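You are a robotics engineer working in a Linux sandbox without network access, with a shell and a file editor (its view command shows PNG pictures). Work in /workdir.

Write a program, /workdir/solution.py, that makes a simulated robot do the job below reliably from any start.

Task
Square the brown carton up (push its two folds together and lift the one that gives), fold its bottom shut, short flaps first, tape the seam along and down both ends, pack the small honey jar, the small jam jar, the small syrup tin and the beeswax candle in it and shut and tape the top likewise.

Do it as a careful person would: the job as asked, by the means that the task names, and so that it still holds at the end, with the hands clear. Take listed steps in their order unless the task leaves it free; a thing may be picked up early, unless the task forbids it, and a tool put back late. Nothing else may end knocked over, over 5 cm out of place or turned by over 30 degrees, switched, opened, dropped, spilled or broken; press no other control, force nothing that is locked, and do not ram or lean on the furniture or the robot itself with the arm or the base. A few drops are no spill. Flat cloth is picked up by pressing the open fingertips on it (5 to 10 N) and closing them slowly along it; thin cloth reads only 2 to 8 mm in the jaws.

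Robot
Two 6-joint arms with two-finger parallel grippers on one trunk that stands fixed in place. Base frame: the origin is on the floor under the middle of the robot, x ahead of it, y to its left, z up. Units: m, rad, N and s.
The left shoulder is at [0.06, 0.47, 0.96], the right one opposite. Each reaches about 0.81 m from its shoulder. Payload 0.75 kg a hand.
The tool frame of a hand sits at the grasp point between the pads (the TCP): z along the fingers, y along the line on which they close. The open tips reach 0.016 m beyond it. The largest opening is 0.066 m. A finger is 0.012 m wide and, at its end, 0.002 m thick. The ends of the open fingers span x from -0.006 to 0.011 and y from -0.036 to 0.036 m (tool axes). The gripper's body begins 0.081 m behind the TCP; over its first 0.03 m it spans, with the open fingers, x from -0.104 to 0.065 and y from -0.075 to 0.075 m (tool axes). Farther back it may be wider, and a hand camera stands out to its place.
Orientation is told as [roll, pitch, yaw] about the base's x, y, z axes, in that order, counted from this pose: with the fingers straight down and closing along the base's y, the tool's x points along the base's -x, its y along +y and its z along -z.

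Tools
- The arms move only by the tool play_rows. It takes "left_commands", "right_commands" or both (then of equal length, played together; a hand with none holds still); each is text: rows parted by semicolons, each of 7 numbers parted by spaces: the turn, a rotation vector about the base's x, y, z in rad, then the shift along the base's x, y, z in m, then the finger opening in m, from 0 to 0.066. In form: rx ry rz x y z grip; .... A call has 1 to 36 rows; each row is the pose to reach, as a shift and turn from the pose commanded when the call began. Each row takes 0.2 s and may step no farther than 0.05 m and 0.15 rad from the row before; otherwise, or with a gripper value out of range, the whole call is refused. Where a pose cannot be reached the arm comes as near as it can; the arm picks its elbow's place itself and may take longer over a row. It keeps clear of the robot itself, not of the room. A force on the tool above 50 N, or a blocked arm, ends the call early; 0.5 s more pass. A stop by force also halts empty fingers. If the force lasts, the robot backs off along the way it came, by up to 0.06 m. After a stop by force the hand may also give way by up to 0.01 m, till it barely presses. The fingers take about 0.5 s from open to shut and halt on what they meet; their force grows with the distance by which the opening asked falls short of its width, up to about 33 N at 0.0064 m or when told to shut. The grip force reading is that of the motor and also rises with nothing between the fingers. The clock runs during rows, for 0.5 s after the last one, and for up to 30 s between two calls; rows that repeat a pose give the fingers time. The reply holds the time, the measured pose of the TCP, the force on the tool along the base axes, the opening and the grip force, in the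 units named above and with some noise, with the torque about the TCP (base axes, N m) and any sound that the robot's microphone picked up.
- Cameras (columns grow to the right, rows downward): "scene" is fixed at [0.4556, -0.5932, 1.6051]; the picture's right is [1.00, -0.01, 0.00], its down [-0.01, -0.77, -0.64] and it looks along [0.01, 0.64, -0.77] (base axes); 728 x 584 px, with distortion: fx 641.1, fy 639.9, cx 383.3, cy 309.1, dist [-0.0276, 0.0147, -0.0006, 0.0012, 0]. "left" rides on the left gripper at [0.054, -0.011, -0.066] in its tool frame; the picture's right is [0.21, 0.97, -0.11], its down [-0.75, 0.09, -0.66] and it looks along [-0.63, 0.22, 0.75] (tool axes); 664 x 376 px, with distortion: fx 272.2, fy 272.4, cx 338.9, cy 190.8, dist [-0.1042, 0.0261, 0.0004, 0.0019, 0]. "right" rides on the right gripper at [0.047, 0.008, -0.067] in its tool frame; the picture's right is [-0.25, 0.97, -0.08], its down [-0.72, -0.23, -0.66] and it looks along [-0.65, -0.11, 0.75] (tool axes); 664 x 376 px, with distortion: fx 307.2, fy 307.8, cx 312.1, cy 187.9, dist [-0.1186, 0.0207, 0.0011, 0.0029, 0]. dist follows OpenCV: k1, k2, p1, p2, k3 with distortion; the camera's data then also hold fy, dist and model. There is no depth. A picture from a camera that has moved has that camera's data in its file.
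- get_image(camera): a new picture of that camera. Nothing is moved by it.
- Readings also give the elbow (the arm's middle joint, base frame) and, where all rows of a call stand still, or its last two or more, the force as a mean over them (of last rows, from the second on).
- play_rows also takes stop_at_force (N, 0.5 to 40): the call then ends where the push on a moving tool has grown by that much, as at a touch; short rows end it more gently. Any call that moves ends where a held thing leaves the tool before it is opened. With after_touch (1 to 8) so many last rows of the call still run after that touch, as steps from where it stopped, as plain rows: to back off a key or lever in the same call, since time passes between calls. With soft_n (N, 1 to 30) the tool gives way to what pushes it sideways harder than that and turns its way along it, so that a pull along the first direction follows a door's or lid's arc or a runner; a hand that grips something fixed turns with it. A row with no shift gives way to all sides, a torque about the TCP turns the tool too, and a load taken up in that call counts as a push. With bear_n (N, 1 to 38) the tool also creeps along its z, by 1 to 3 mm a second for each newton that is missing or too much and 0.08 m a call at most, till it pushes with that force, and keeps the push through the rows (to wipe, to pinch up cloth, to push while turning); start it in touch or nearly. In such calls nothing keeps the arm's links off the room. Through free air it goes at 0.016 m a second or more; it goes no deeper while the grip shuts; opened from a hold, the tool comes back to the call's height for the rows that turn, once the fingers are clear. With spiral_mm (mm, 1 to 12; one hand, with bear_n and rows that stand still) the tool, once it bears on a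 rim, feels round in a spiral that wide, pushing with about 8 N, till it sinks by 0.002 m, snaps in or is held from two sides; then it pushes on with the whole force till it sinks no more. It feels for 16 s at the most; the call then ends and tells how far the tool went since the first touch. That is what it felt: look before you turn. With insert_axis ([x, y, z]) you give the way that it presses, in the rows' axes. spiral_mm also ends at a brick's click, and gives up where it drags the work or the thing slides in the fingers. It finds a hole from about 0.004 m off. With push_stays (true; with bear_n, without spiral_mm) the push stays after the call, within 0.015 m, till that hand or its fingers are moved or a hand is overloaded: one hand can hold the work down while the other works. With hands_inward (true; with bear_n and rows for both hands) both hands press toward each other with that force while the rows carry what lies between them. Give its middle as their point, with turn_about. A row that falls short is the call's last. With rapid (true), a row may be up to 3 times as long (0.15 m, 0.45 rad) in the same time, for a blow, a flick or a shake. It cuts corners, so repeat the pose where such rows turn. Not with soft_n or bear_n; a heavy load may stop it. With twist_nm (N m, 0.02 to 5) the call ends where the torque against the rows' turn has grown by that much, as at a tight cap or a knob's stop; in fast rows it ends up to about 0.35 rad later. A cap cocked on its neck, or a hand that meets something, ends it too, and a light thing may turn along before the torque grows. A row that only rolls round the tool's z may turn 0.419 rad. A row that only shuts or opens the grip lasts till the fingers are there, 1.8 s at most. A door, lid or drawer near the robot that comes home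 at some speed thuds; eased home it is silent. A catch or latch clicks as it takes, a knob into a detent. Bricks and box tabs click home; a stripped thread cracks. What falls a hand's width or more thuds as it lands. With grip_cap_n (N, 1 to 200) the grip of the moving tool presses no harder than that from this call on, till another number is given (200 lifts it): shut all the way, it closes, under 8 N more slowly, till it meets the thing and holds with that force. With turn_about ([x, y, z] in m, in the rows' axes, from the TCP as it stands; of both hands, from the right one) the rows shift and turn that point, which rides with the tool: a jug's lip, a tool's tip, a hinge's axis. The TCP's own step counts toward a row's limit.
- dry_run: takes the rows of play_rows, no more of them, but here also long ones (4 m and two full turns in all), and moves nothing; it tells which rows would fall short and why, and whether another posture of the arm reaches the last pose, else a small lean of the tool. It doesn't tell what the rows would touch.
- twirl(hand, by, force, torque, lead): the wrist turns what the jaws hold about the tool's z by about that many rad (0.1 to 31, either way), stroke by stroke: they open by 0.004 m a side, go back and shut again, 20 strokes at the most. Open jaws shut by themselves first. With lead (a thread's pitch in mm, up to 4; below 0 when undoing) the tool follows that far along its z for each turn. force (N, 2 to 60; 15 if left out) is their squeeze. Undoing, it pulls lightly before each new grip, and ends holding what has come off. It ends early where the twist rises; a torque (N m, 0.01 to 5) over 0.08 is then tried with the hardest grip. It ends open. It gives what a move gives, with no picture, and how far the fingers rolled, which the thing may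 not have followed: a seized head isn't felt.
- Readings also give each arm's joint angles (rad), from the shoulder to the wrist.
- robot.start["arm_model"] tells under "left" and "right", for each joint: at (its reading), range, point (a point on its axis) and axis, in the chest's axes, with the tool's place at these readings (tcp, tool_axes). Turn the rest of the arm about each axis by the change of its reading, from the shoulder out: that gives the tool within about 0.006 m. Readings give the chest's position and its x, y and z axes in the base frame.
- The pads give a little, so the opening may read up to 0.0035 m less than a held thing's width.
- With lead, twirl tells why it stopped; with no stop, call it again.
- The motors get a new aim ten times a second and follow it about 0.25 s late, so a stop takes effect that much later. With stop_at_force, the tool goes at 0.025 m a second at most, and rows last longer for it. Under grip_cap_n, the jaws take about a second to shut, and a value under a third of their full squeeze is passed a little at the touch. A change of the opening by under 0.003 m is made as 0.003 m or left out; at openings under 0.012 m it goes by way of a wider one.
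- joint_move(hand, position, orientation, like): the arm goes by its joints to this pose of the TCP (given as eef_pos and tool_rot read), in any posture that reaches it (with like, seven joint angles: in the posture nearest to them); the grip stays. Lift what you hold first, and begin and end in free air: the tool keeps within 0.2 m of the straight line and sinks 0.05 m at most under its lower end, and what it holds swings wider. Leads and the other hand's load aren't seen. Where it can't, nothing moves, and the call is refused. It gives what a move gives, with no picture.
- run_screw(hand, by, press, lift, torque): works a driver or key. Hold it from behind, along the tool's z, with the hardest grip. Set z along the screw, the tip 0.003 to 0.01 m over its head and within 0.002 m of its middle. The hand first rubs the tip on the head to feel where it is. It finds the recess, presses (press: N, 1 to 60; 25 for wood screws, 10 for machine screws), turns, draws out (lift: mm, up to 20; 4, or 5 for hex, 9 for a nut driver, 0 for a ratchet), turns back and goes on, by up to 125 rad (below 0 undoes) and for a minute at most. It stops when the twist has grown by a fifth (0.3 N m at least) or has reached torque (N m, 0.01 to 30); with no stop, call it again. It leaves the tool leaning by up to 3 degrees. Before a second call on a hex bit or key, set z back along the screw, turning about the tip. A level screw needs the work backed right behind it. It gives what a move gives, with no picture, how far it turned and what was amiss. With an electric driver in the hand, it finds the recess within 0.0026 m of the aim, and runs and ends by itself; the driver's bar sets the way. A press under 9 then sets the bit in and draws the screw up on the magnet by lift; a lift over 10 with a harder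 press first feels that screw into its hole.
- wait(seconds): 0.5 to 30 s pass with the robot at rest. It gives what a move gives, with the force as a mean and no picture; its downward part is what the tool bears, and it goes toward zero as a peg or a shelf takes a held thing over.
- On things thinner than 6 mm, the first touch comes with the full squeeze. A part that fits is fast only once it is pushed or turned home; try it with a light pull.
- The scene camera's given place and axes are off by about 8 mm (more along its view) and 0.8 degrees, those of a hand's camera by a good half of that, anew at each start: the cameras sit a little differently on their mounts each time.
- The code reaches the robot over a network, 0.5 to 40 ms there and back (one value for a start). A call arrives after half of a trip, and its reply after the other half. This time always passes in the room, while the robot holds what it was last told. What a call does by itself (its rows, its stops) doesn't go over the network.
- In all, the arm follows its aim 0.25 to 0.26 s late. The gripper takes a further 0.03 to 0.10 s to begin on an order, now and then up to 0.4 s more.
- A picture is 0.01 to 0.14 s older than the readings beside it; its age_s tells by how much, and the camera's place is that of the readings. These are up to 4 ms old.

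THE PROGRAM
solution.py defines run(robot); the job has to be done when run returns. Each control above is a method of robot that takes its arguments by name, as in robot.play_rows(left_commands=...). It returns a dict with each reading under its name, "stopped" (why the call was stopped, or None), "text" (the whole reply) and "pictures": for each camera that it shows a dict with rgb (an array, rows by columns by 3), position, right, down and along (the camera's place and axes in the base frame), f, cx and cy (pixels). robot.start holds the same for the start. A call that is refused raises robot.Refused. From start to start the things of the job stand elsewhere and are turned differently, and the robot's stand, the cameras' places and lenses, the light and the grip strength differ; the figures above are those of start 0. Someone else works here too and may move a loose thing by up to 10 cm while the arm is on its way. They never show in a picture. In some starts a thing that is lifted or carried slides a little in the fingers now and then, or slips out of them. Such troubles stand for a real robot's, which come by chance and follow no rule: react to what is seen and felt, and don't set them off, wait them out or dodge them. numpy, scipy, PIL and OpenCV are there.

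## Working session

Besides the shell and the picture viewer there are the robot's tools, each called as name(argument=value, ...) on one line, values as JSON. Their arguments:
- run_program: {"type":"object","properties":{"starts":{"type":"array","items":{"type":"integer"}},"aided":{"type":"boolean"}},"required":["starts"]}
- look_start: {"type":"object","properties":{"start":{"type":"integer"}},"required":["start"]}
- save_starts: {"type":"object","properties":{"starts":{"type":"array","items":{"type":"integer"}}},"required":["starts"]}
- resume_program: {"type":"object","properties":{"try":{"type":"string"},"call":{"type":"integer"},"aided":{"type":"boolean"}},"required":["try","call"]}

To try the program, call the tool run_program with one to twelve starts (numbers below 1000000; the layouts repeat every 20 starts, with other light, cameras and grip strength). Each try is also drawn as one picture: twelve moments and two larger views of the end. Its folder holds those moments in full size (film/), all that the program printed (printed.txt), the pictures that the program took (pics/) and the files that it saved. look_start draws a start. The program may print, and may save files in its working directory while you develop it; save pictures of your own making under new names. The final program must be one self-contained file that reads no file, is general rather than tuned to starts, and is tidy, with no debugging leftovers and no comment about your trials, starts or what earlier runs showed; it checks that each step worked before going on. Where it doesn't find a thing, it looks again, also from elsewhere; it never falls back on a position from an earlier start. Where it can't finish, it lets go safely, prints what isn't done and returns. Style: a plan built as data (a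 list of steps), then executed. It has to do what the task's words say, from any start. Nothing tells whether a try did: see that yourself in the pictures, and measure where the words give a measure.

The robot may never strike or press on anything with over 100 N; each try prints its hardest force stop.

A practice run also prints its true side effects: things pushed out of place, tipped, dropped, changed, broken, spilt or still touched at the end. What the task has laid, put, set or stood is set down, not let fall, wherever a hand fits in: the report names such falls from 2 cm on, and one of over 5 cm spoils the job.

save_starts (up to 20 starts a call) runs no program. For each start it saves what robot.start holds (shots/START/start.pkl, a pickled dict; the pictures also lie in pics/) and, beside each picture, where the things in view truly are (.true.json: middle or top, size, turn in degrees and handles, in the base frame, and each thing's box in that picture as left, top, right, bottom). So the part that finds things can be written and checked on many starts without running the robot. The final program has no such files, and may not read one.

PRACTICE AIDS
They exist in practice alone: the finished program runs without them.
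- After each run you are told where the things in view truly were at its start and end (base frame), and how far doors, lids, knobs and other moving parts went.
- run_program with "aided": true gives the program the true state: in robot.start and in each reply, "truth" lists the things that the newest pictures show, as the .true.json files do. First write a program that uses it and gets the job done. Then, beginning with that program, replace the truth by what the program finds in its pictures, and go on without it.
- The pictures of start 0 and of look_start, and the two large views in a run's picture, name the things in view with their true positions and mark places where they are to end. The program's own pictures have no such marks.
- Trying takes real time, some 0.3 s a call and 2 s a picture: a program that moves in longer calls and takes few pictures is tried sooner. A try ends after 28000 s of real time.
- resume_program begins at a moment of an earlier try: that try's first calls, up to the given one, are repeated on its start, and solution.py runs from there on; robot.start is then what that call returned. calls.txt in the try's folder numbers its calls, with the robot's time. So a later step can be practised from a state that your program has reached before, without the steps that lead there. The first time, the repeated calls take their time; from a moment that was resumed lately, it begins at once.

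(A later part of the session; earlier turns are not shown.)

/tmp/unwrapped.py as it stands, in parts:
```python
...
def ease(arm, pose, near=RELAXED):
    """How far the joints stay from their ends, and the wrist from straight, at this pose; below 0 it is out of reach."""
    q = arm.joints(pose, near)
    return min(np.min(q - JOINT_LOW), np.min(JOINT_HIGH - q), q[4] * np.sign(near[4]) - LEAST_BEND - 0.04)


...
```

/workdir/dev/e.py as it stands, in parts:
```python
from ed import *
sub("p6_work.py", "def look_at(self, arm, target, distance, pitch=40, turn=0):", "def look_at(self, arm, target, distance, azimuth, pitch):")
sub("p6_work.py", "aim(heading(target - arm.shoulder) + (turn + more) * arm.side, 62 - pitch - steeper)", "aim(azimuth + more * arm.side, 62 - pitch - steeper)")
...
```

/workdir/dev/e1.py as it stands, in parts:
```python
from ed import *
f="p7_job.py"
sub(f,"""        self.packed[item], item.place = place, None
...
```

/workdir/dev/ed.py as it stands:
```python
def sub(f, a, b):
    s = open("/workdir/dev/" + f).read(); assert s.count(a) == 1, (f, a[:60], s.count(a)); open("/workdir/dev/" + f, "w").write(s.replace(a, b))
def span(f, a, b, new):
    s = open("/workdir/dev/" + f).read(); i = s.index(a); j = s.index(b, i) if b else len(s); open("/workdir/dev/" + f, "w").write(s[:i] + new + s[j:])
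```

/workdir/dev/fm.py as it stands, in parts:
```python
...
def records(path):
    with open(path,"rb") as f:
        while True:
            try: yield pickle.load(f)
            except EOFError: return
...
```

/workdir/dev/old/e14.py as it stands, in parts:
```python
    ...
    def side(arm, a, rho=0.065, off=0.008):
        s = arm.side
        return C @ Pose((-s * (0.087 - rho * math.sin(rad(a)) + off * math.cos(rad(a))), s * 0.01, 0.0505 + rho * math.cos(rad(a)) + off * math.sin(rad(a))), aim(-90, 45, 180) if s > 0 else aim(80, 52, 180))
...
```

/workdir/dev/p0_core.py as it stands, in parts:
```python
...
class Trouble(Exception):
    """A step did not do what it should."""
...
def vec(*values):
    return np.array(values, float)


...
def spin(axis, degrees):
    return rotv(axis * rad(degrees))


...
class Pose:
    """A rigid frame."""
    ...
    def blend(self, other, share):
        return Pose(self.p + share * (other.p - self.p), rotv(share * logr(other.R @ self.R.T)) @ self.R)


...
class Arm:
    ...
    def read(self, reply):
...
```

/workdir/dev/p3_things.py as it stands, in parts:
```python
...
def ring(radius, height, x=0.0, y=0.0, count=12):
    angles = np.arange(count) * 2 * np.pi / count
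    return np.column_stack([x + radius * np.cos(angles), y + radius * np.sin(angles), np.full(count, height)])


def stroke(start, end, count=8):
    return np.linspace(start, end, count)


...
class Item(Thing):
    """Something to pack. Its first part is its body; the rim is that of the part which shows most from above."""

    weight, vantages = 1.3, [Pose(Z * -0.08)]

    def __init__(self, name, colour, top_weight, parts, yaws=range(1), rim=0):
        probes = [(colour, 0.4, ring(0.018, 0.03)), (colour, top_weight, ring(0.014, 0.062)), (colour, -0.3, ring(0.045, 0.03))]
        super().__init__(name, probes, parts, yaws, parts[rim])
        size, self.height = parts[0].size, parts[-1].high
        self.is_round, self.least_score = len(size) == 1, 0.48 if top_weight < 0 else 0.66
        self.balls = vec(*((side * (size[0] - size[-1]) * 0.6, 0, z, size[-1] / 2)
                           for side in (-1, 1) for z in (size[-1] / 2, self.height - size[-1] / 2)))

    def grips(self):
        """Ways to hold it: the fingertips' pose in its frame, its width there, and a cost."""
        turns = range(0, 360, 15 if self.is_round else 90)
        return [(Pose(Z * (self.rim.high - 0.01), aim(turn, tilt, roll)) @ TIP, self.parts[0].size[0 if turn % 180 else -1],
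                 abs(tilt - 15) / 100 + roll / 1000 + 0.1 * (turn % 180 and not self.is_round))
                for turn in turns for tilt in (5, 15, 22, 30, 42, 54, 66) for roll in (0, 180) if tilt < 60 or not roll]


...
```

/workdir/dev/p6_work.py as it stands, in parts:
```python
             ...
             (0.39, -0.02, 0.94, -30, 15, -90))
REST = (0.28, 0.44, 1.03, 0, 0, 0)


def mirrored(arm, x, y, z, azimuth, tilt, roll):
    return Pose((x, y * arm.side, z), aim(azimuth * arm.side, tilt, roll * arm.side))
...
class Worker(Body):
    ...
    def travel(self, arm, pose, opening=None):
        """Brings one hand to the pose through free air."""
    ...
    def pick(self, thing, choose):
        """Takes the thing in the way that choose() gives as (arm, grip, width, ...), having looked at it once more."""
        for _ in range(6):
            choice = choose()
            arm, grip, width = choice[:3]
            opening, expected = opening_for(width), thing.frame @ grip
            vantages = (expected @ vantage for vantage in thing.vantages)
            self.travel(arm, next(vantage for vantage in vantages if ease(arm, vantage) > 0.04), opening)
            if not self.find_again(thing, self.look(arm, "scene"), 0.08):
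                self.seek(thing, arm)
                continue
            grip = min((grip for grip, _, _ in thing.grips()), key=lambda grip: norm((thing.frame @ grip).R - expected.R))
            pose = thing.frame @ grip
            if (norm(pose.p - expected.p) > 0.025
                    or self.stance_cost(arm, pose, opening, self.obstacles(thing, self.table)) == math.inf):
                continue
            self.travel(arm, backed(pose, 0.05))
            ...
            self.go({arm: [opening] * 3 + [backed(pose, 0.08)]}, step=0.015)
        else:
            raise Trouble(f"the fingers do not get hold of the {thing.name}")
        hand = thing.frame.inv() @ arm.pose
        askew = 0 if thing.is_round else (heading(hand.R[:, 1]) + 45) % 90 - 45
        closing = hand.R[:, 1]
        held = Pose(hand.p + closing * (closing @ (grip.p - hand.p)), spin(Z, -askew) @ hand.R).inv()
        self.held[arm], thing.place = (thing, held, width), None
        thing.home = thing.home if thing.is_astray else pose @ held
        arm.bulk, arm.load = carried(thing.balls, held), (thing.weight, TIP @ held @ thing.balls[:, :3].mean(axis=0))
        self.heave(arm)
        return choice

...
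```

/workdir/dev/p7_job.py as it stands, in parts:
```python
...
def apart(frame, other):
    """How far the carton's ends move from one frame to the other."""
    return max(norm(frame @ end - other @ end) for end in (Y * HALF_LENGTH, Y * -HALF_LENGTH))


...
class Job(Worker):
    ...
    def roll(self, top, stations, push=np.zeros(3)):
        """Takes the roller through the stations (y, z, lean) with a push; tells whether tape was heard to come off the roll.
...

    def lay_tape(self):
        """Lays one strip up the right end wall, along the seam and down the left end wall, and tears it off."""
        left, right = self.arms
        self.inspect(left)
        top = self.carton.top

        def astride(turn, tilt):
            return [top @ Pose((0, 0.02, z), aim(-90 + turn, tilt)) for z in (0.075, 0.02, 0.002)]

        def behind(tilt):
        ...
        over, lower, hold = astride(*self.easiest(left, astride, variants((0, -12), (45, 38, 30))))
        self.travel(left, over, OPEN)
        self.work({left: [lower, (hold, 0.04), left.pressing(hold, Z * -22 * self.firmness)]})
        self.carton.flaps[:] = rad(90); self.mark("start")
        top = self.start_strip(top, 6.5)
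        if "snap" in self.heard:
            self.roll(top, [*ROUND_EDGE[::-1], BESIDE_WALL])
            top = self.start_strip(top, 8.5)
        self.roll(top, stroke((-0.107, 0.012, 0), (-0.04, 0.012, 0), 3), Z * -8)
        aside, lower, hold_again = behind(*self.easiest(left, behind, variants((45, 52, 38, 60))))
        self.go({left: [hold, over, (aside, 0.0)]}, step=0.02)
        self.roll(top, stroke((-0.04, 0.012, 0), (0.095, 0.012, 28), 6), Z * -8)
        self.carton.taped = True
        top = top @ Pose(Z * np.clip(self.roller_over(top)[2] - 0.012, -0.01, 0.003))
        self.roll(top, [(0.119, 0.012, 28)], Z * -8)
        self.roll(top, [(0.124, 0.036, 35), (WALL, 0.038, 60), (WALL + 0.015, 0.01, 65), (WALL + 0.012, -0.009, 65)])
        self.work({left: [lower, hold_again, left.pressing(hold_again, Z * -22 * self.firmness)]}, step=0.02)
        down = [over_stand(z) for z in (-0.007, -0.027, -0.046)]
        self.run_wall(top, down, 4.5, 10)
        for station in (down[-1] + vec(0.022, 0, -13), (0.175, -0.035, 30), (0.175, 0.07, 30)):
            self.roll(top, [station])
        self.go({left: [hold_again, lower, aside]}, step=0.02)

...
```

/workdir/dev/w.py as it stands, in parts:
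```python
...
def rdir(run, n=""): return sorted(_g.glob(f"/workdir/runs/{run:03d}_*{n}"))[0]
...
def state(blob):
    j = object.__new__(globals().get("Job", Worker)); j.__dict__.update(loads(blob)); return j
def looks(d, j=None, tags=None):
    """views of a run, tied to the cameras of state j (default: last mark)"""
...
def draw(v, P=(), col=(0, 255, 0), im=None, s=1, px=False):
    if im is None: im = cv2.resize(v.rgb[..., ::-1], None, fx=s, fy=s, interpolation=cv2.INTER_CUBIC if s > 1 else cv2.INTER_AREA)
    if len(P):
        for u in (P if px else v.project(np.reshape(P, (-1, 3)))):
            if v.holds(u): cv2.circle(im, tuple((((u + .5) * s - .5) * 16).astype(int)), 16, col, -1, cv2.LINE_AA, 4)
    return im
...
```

```bash
cd /workdir/dev; mkdir -p old/v119; cp p*.py old/v119/; PYTHONPATH=. python3 - <<'E'
from ed import *
sub("p7_job.py",'''    def lay_tape(self):
''','''    def run_seam(self, top, stations):
        """Rolls along the top. Tape takes only close to the seam, so till it is heard all the way, the roller tries again to either side.

        Returns the top's frame, shifted toward where it took.
        """
        for aside in (0, -0.008, -0.016, 0.009):
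            lane = top @ Pose(X * aside)
            if aside:
                self.roll(lane, stations[::-1] + (0, 0.02, 0))
                self.roll(lane, stations[:1] - (0.003, 0, 0), Z * -8)
            self.roll(lane, stations, Z * -8)
            if self.heard.count("rip") >= np.ptp(stations[:, 0]) // 0.042:
                return top.blend(lane, 0.8)
        raise Trouble("the tape does not take on the seam")

    def lay_tape(self):
''')
sub("p7_job.py","        self.roll(top, stroke((-0.107, 0.012, 0), (-0.04, 0.012, 0), 3), Z * -8)\n","        top = self.run_seam(top, stroke((-0.107, 0.012, 0), (-0.04, 0.012, 0), 3))\n")
sub("p7_job.py",'''        self.roll(top, stroke((-0.04, 0.012, 0), (0.095, 0.012, 28), 6), Z * -8)
        self.carton.taped = True
''','''        self.carton.taped = True
        top = self.run_seam(top, stroke((-0.04, 0.012, 0), (0.095, 0.012, 28), 6))
''')
sub("p6_work.py",'''        thing.home = thing.home if thing.is_astray else pose @ held
''','''        if not thing.home or (apart(thing.home, pose @ held) > 0.03 and not thing.is_astray):
            thing.home = pose @ held
''')
E
cd ..; grep -n -E "TROUBLE|MARK pack|again|picked" runs/119_start832/notes.txt | sed -n '/pack:c/,$p' | cut -c1-120 | head -60
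```

```text
200:MARK pack:c:2 call 333 t=679.6
201:again 2 True candle 1.00
202:again 2 True candle 1.08
203:again 2 True candle 1.08
204:again 2 True candle 0.97
205:again 2 True candle 1.05
206:again 2 True candle 1.00
207:TROUBLE pack the candle [2116, 1476, 2324] the fingers do not get hold of the candle
212:again 2 True candle 0.96
213:again 2 True candle 0.93
214:again 2 True candle 1.04
215:again 2 True candle 0.93
216:again 2 True candle 1.05
217:again 2 True candle 1.08
218:TROUBLE pack the candle [2116, 1476, 2324] the fingers do not get hold of the candle
223:again 2 True candle 1.02
224:again 2 True candle 0.87
225:again 2 True candle 0.99
226:again 2 True candle 0.96
227:again 2 True candle 1.07
228:again 2 True candle 0.99
229:TROUBLE pack the candle [2116, 1476, 2324] the fingers do not get hold of the candle
234:again 2 True candle 1.04
235:again 2 True candle 0.99
236:again 2 True candle 1.03
237:again 2 True candle 0.90
238:again 2 True candle 1.03
239:again 2 True candle 0.98
240:TROUBLE pack the candle [2116, 1476, 2324] the fingers do not get hold of the candle
245:again 2 True candle 1.07
246:again 2 True candle 1.01
247:again 2 True candle 1.07
248:again 2 True candle 1.01
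249:picked candle left w0.044 score 1.01 33.1
263:again 2 True candle 1.35
264:picked candle left w0.044 score 1.35 32.8
271:MARK pack:d:3 call 497 t=973.2
328:again 2 True tape gun 0.99
329:picked tape gun right w0.022 score 0.99 32.3
```

```bash
cd /workdir; sed -n 196,212p runs/119_start832/notes.txt | cut -c1-150; sed -n 241,271p runs/119_start832/notes.txt | cut -c1-150; awk '$1=="L" && (($2>=333 && $2<=350) || ($2>=452 && $2<=472))' runs/119_start832/trace.txt | cut -c1-130
```

```text
easiest look 0 0
easiest look 0 0
fit 0.69
track moved0 (0,0,0) yaw-0 sh2/2 fl(-7,0,-11,0)/(-7,0,-11,0)
MARK pack:c:2 call 333 t=679.6
again 2 True candle 1.00
again 2 True candle 1.08
again 2 True candle 1.08
again 2 True candle 0.97
again 2 True candle 1.05
again 2 True candle 1.00
TROUBLE pack the candle [2116, 1476, 2324] the fingers do not get hold of the candle
easiest look 0 0
easiest look 0 0
fit 0.70
track moved0 (0,0,0) yaw0 sh2/2 fl(-7,0,-10,0)/(-7,0,-11,0)
again 2 True candle 0.96
easiest look 0 0
easiest look 0 0
fit 0.70
track moved0 (0,0,0) yaw-0 sh2/2 fl(-7,0,-10,0)/(-7,0,-11,0)
again 2 True candle 1.07
again 2 True candle 1.01
again 2 True candle 1.07
again 2 True candle 1.01
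picked candle left w0.044 score 1.01 33.1
put candle (-1,-1,0)
easiest look 0 0
easiest look 0 0
fit 0.69
track moved0 (0,0,0) yaw0 sh2/2 fl(-7,-1,-10,0)/(-7,0,-10,0)
easiest sliding (50, 0) 0.0
easiest sliding (50, 0) 0.0
carry:1712 L(3,127,28) e(9,11,-4) F(0,11,-2) R(1,-126,26) e(3,-9,-4) F(-5,-12,2) 
carry:1714 L(-2,126,25) e(0,9,-5) F(9,4,-6) R(2,-127,24) e(7,-11,-7) F(-8,-15,3) 
easiest look 0 0
easiest look 0 0
fit 0.65
track moved9 (5,-1,0) yaw-2 sh2/2 fl(-7,0,-10,0)/(-7,-1,-10,0)
again 2 True candle 1.35
picked candle left w0.044 score 1.35 32.8
put candle (1,5,-3)
MARK put call 491 t=966.9
easiest look 0 0
easiest look 0 0
fit 0.66
track moved0 (0,0,0) yaw-0 sh2/2 fl(-7,0,-10,0)/(-7,0,-10,0)
MARK pack:d:3 call 497 t=973.2
L 334 (642,193,813) (2,0,3) q(-34,78,148,-155,34,191) (0,0,-1,4,1,-4) F(-8,3,4) w0.0660/0
L 337 (641,155,801) (1,0,0) q(-61,87,152,249,46,-262) (0,0,0,1,0,-1) F(-7,4,5) w0.0660/0
L 340 (642,194,813) (1,3,-1) q(-34,78,148,-156,34,192) (0,0,0,0,0,1) F(-8,3,5) w0.0660/0
L 343 (643,156,801) (-1,0,0) q(-61,87,152,250,45,-262) (0,0,1,0,0,0) F(-6,4,6) w0.0660/0
L 346 (642,194,813) (2,1,1) q(-34,78,149,-156,34,192) (0,0,-1,0,0,1) F(-6,3,4) w0.0660/0
L 349 (643,156,801) (1,-3,0) q(-61,87,151,249,45,-261) (0,1,-1,0,-1,1) F(-6,5,5) w0.0660/0
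L 454 (649,164,789) (1,0,0) q(-59,90,151,256,46,-267) (0,0,0,1,0,-1) F(-7,6,5) w0.0660/0
L 455 (693,153,768) (0,1,0) q(-56,106,123,245,36,-252) (0,0,1,3,0,-3) F(-4,2,3) w0.0438/33
L 456 (692,153,798) (-1,2,-5) q(-56,99,127,240,33,-248) (0,1,0,1,1,-1) F(10,-7,-9) w0.0438/33
L 457 (633,243,793) (0,1,-4) q(-65,89,152,184,79,-232) (0,1,0,1,0,0) F(10,-5,-9) w0.0438/32
L 458 (633,243,786) (2,-1,3) q(-65,90,151,185,79,-234) (0,0,-1,0,0,1) F(-7,6,4) w0.0438/33
L 459 (631,244,783) (1,1,0) q(-65,91,152,186,79,-235) (0,0,-1,0,0,1) F(2,0,3) w0.0438/33
L 460 (627,246,757) (4,-3,11) q(-65,96,150,187,79,-238) (0,-1,-1,1,1,1) F(-8,5,8) w0.0438/33
L 461 (632,242,818) (-1,-1,-5) q(-65,83,154,180,78,-227) (0,1,0,-1,0,1) F(8,-7,-6) w0.0548/0
L 462 (337,74,1000) (-1,2,0) q(-98,22,146,5,113,2) (0,-1,2,0,-1,0) F(3,-4,-2) w0.0660/0
L 464 (337,74,1000) (-1,2,0) q(-98,22,146,5,113,2) (0,-1,2,0,-1,0) F(2,-2,-3) w0.0660/0
L 467 (457,61,808) (-2,0,-3) q(-57,73,156,-119,76,198) (0,0,1,-2,-1,3) F(-7,6,4) w0.0660/0
L 468 (457,61,808) (-2,0,-3) q(-57,73,156,-119,76,198) (0,0,1,-2,-1,3) F(-7,5,4) w0.0660/0
L 469 (458,61,811) (-2,-1,-3) q(-57,72,155,-117,76,196) (0,0,1,-1,-1,2) F(-7,4,0) w0.0660/0
L 470 (450,25,816) (9,11,-4) q(-63,75,149,-120,74,192) (2,0,0,2,0,1) F(0,11,-2) w0.0660/0
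L 471 (447,177,814) (0,9,-5) q(-33,58,186,-123,87,225) (2,0,1,1,0,1) F(9,4,-6) w0.0660/0
L 472 (450,212,808) (-2,1,-3) q(-26,57,189,-118,89,228) (0,1,0,0,0,1) F(8,-3,-6) w0.0660/0
```

```bash
cd /workdir/dev; cat w.py | head -40; cat > /tmp/c.py <<'E'
exec(open("/workdir/dev/w.py").read())
d=rdir(119,"832")
for r in records(d+"/looks.pkl"):
    if 333<r["n"]<350 and r["cam"]=="left":
        st=state(r["state"]); c=(st["items"] if isinstance(st,dict) else st.items)[3]; print(r["n"],c.place)
E
python3 /tmp/c.py
```

```text
"""offline: loads all parts + harness; looks(run_dir) rebuilds the views"""
import glob as _g, os as _o, sys
for _f in sorted(_g.glob("/workdir/dev/p[0-9]_*.py")) + ["/workdir/dev/dj.py"]: exec(compile(open(_f).read(), _f, "exec"))
sys.path.insert(0, "/workdir/dev"); from plot import grid
def rdir(run, n=""): return sorted(_g.glob(f"/workdir/runs/{run:03d}_*{n}"))[0]
class State: pass
def state(blob):
    j = object.__new__(globals().get("Job", Worker)); j.__dict__.update(loads(blob)); return j
def looks(d, j=None, tags=None):
    """views of a run, tied to the cameras of state j (default: last mark)"""
    j = j or state(list(records(d + "/marks.pkl"))[-1]["state"]); cams = {c.name: c for c in j.cameras.values()}; out = []
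    files = [f for f in sorted(_g.glob(d + "/pics/*.png"), key=lambda f: int(_o.path.basename(f).split("_")[0]))]; R = list(records(d + "/looks.pkl")); files = files[-len(R):]
    for r, f in zip(R, files):
        if r["cam"] not in cams or (tags and r["tag"] not in tags): continue
        assert r["cam"] in f
        then = state(r["state"]); c = cams[r["cam"]]
        if c.arm: a = getattr(then, c.name); keep = c.arm.reading, c.arm.q; c.arm.reading, c.arm.q = a.reading, a.q
        v = View(c, dict(r["pic"], rgb=cv2.imread(f)[..., ::-1].copy())); v.then, v.T, v.tag, v.n, v.fresh = then, r["T"], r["tag"], r["n"], r["fresh"]; out.append(v)
        if c.arm: c.arm.reading, c.arm.q = keep
    return j, out
def draw(v, P=(), col=(0, 255, 0), im=None, s=1, px=False):
    if im is None: im = cv2.resize(v.rgb[..., ::-1], None, fx=s, fy=s, interpolation=cv2.INTER_CUBIC if s > 1 else cv2.INTER_AREA)
    if len(P):
        for u in (P if px else v.project(np.reshape(P, (-1, 3)))):
            if v.holds(u): cv2.circle(im, tuple((((u + .5) * s - .5) * 16).astype(int)), 16, col, -1, cv2.LINE_AA, 4)
    return im
def patch(v, im, c, r=0.05, size=100):
    k = r * v.focus[0] / (v.pose.inv() @ c)[2]; u = v.project(c); h = size / 2
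    return cv2.warpAffine(im, np.array([[k / h, 0, u[0] - k], [0, k / h, u[1] - k]]), (size, size), flags=cv2.WARP_INVERSE_MAP | cv2.INTER_LINEAR)
335 [0.68  0.155 0.732 0.   ]
338 [ 0.699  0.14   0.732 -0.   ]
341 [0.68  0.156 0.732 0.   ]
344 [0.701 0.141 0.732 0.   ]
347 [0.679 0.156 0.732 0.   ]
```

```bash
cd /workdir/dev; sed -n '/^class Votes/,/^def find_table/p' p3_things.py; cat > /tmp/c.py <<'E'
exec(open("/workdir/dev/w.py").read())
d=rdir(119,"832"); j,V=looks(d,tags=["pack:c:2"])
V=[v for v in V if 333<v.n<341]; c=j.items[3]; ims=[]
for v in V[:3]:
    im=None
    for p,col in (((0.68,0.156),(0,255,0)),((0.70,0.141),(0,0,255))):
        im=draw(v,np.vstack([ring(.0224,.732+z,*p,24) for z in (0.001,0.055)]),col,im)
    ims.append(cv2.resize(im,(int(im.shape[1]*376/im.shape[0]),376)))
cv2.imwrite("/workdir/my/a.png",np.hstack(ims))
E
python3 /tmp/c.py
```

```text
class Votes:
    """Maps of the table that tell, for a height over it, what the views agree on there."""

    CELL = 0.003

    def __init__(self, views, level, screens=(), low=(0.14, -0.78), high=(0.92, 0.78)):
        self.views, self.maps = views, {}
        self.grid = lattice(*(np.arange(a, b, self.CELL) for a, b in zip(low, high)), [level])[:, :, 0]
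        self.open = [in_sight(self.grid + Z * 0.045, view.pose.p, screens) for view in views]

    def layer(self, height):
        """The share of each colour, and under "edge" the way that edges run, as a complex number of twice their angle."""
        if height not in self.maps:
            sums, seen = {}, 0
            for view, is_open in zip(self.views, self.open):
                pixels = view.project((self.grid + Z * height).astype(np.float32))
                (ux, vx), (uy, vy) = (np.moveaxis(np.gradient(pixels, axis=axis), -1, 0) for axis in (0, 1))
                weight = np.sqrt(np.abs(ux * vy - uy * vx)).clip(0, 2) / 2 * view.shows(pixels) * is_open
                colours = contrasts(view.colours(pixels))
                slope = np.gradient(colours, axis=0) + 1j * np.gradient(colours, axis=1)
                found = dict(colour_classes(view.tones(pixels)),
                             edge=np.sum(slope ** 2, axis=2) / (np.sum(np.abs(slope) ** 2, axis=2) + 0.01))
                sums = {name: sums.get(name, 0) + weight * value for name, value in found.items()}
                seen = seen + weight
            self.maps[height] = {name: np.pad(value / np.maximum(seen, 0.5 + len(self.views) / 10), 80) for name, value in sums.items()}
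        return self.maps[height]

    def clear_of(self, solids, margin):
        return np.all([solid.distance(self.grid + Z * 0.03) > margin for solid in solids], axis=0)

    def gather(self, name, points, factors):
        votes, (rows, columns) = self.layer(points[0, 2])[name], self.grid.shape[:2]
        shifts = np.round(points[:, :2] / self.CELL).astype(int) + 80
        return sum(votes[i:i + rows, j:j + columns] * factor for (i, j), factor in zip(shifts, factors)).real / len(points)

    def scores(self, thing):
        """For each cell, how well the thing fits there, and at which yaw."""
        if thing not in self.maps:
            best, yaws = np.full(self.grid.shape[:2], -1.0), np.zeros(self.grid.shape[:2])
            for yaw in thing.yaws:
                turn = spin(Z, yaw).T
                score = sum(self.gather(colour, points @ turn, itertools.repeat(weight)) for colour, weight, points in thing.probes)
                if thing.rim:
                    points, _, out = np.hsplit(thing.rim.outline(Z)[:len(thing.rim.corners)], 3)
                    score = score + self.gather("edge", points @ turn, (out @ turn @ (1, -1j, 0)) ** 2)
                yaws[score > best] = rad(yaw)
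                best = np.maximum(best, score)
            self.maps[thing] = best, yaws
        return self.maps[thing]

    def search(self, thing, allowed=True):
        scores, yaws = self.scores(thing)
        scores = np.where(allowed, scores, -1)
        cell = np.unravel_index(scores.argmax(), scores.shape)
        return scores[cell], np.r_[self.grid[cell], yaws[cell]]


def contrasts(colours):
    """Colours on a scale on which a change of hue counts for more than one of brightness."""
    roots = np.sqrt(colours)
    return roots - 0.6 * roots.mean(axis=-1, keepdims=True)


def strongest_edges(view, points, along, out, reach):
    """For each edge point: the sharpest change of colour across it within reach, the step across, and the change."""
    pixels, normals = across(view, points, along, out)
    span = reach * view.focus[0] / np.linalg.norm(points - view.pose.p, axis=1) + 2
    offsets = np.arange(-math.ceil(span.max()) - 1, math.ceil(span.max()) + 1.1, 0.5)
    colours = contrasts(view.colours(pixels[:, None] + offsets[:, None] * normals[:, None]))
    change = np.linalg.norm(colours[:, 4:] - colours[:, :-4], axis=2)
    offsets = offsets[2:-2]
    best = (change * np.exp(-0.5 * (offsets / span[:, None]) ** 2) * (np.abs(offsets) <= span[:, None])).argmax(axis=1)
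    found = pixels + offsets[best, None] * normals
    return found, normals, span, change[np.arange(len(best)), best] * view.shows(pixels) * view.shows(found)


def thing_edges(view, thing, frame, reach):
    rows = np.vstack([part.outline(frame.inv() @ view.pose.p) for part in thing.parts if part.shows])
    points, along, out = np.hsplit(rows, 3)
    found, normals, span, change = strongest_edges(view, frame @ points, along @ frame.R.T, out @ frame.R.T, reach)
    good = change > 0.5
    return points[good], found[good], (normals / (1 + span / 2)[:, None])[good]


def refine(thing, views, place, reaches):
    """Fits the place to the thing's edges."""
    def misses():
        frame = table_frame(place)
        return np.concatenate([np.sum((view.project(frame @ points, pose) - found) * weights, axis=1)
                               for view, pose, (points, found, weights) in zip(views, poses, edges)])

    poses, expected = [view.pose for view in views], place.copy()
    for reach in reaches:
        edges = [thing_edges(view, thing, table_frame(place), reach) for view in views]
        adjust([(place, expected, vec(0.02, 0.02, 0.0005, 0.5 if len(thing.yaws) > 1 else 1e-4))], misses)


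def locate(thing, votes, allowed=True):
    """Finds the thing in the votes' views; tells whether it is there."""
    score, place = votes.search(thing, allowed); note_score(thing, score)
    if score < thing.least_score:
        return False
    if thing.parts:
        views = [view for view in votes.views if view.holds(view.project(place[:3] + Z * 0.03))]
        views = sorted(views, key=lambda view: norm(view.pose.p - place[:3]) / view.focus[0])[:8]
        refine(thing, views, place, (0.004, 0.002, 0.001))
    thing.place = place
    return True


def bare_table(votes, flat):
    """Where the views agree on bare table top, in the tone that it has round the flat carton, or on card."""
    rim = flat @ (ring(1, 0, count=60) * (0.2, 0.28, 0) - Y * 0.085)
    samples = np.vstack([view.tones(pixels[view.holds(pixels)]) for view in votes.views for pixels in [view.project(rim)]])
    wood = np.median(samples[~greyness(samples)], axis=0)
    bare, seen = 0, 0
    for view in votes.views:
        pixels = view.project(votes.grid)
        tones = view.tones(pixels)
        other = np.any(list(colour_classes(tones).values()), axis=0) | greyness(tones)
        strength = tones[..., :2] @ wood[:2] / (wood[:2] @ wood[:2])
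        alike = ((np.linalg.norm(tones[..., :2] - strength[..., None] * wood[:2], axis=-1) < 0.05)
                 & (strength > 0.55) & (strength < 1.35) & (np.abs(tones[..., 2] - wood[2]) < 0.55))
        alike |= cardness(tones) > 0.5
        bare = bare + (view.shows(pixels) & alike)
        seen = seen + (view.shows(pixels) & (alike | ~other))
    return (bare >= 3) & (bare > 0.6 * seen)


def best_run(values):
    """First and last index of the stretch with the greatest sum."""
    sums = np.r_[0, np.cumsum(values)]
    end = np.argmax(sums - np.minimum.accumulate(sums))
    return np.argmin(sums[:end + 1]), end - 1


def find_table(votes, flat):
```

View /workdir/my/a.png

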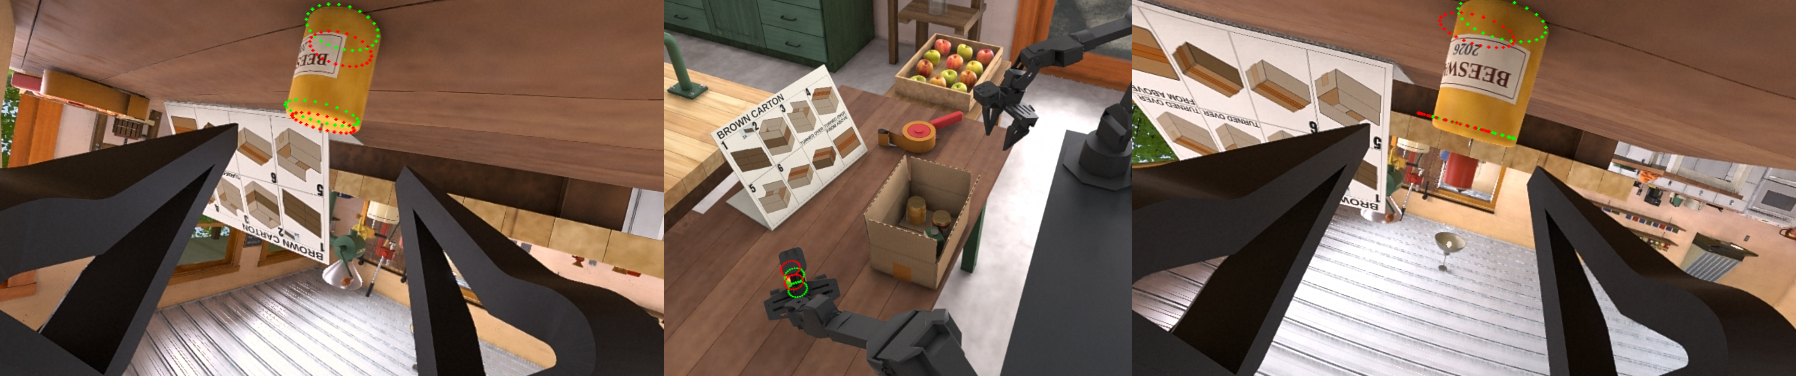

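```bash
cd /workdir/dev; PYTHONPATH=. python3 - <<'E'
from ed import *
sub("p3_things.py","weight, vantages = 1.3, [Pose(Z * -0.08)]","weight, vantages = 1.3, [Pose(R=spin(Y, steeper)) @ Pose(Z * -0.08) for steeper in (0, 20, 30, 10)]")
sub("p6_work.py",'''            vantages = (expected @ vantage for vantage in thing.vantages)
            self.travel(arm, next(vantage for vantage in vantages if ease(arm, vantage) > 0.04), opening)
''','''            vantages = [expected @ vantage for vantage in thing.vantages if ease(arm, expected @ vantage) > 0.04]
            self.travel(arm, max(vantages, key=lambda vantage: min((vantage @ EYE)[2] - self.level, 0.115)), opening)
''')
sub("p6_work.py",'''REST = (0.28, 0.44, 1.03, 0, 0, 0)
''','''REST = (0.28, 0.44, 1.03, 0, 0, 0)
# Where a hand's camera sits, roughly, from the fingertips.
EYE = vec(0.048, 0, -0.083)
''')
E
cat m4; ./m4 >/dev/null 2>&1; cat /tmp/a.txt /tmp/b.txt | grep -E "^[0-9]+ " | cut -d' ' -f1-2 | tr '\n' ';'; grep -n "heard" m*.py | head
```

```text
#!/bin/bash
/workdir/dev/m3 | sed 's/ dragd//g; s/ ([0-9]*,-\?[0-9]*,[0-9]*)[lr]//g'
0 tape;1 tape;2 tape;3 tape;4 tape;5 tape;6 tape;7 tape;8 tape;9 tape;10 tape;11 tape;12 tape;13 tape;14 tape;15 tape;16 tape;17 tape;18 tape;19 tape;mj.py:12:        s.t += 0.5 + 0.2 * len(rows); s.now["clock"] = s.t; s.now["text"] = "heard: rip snap"
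```

```bash
cd /workdir/dev; sed -i 's/heard: rip snap/heard: rip rip rip snap/' mj.py; ./m4 >/dev/null 2>&1; cat /tmp/a.txt /tmp/b.txt | grep -E "^[0-9]+ " | cut -d' ' -f1-2 | tr '\n' ';'; ./mkd
```

```text
0 ok;1 ok;2 ok;3 ok;4 ok;5 ok;6 ok;7 ok;8 ok;9 ok;10 ok;11 ok;12 ok;13 ok;14 ok;15 ok;16 ok;17 ok;18 ok;19 ok;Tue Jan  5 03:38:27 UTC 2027
```

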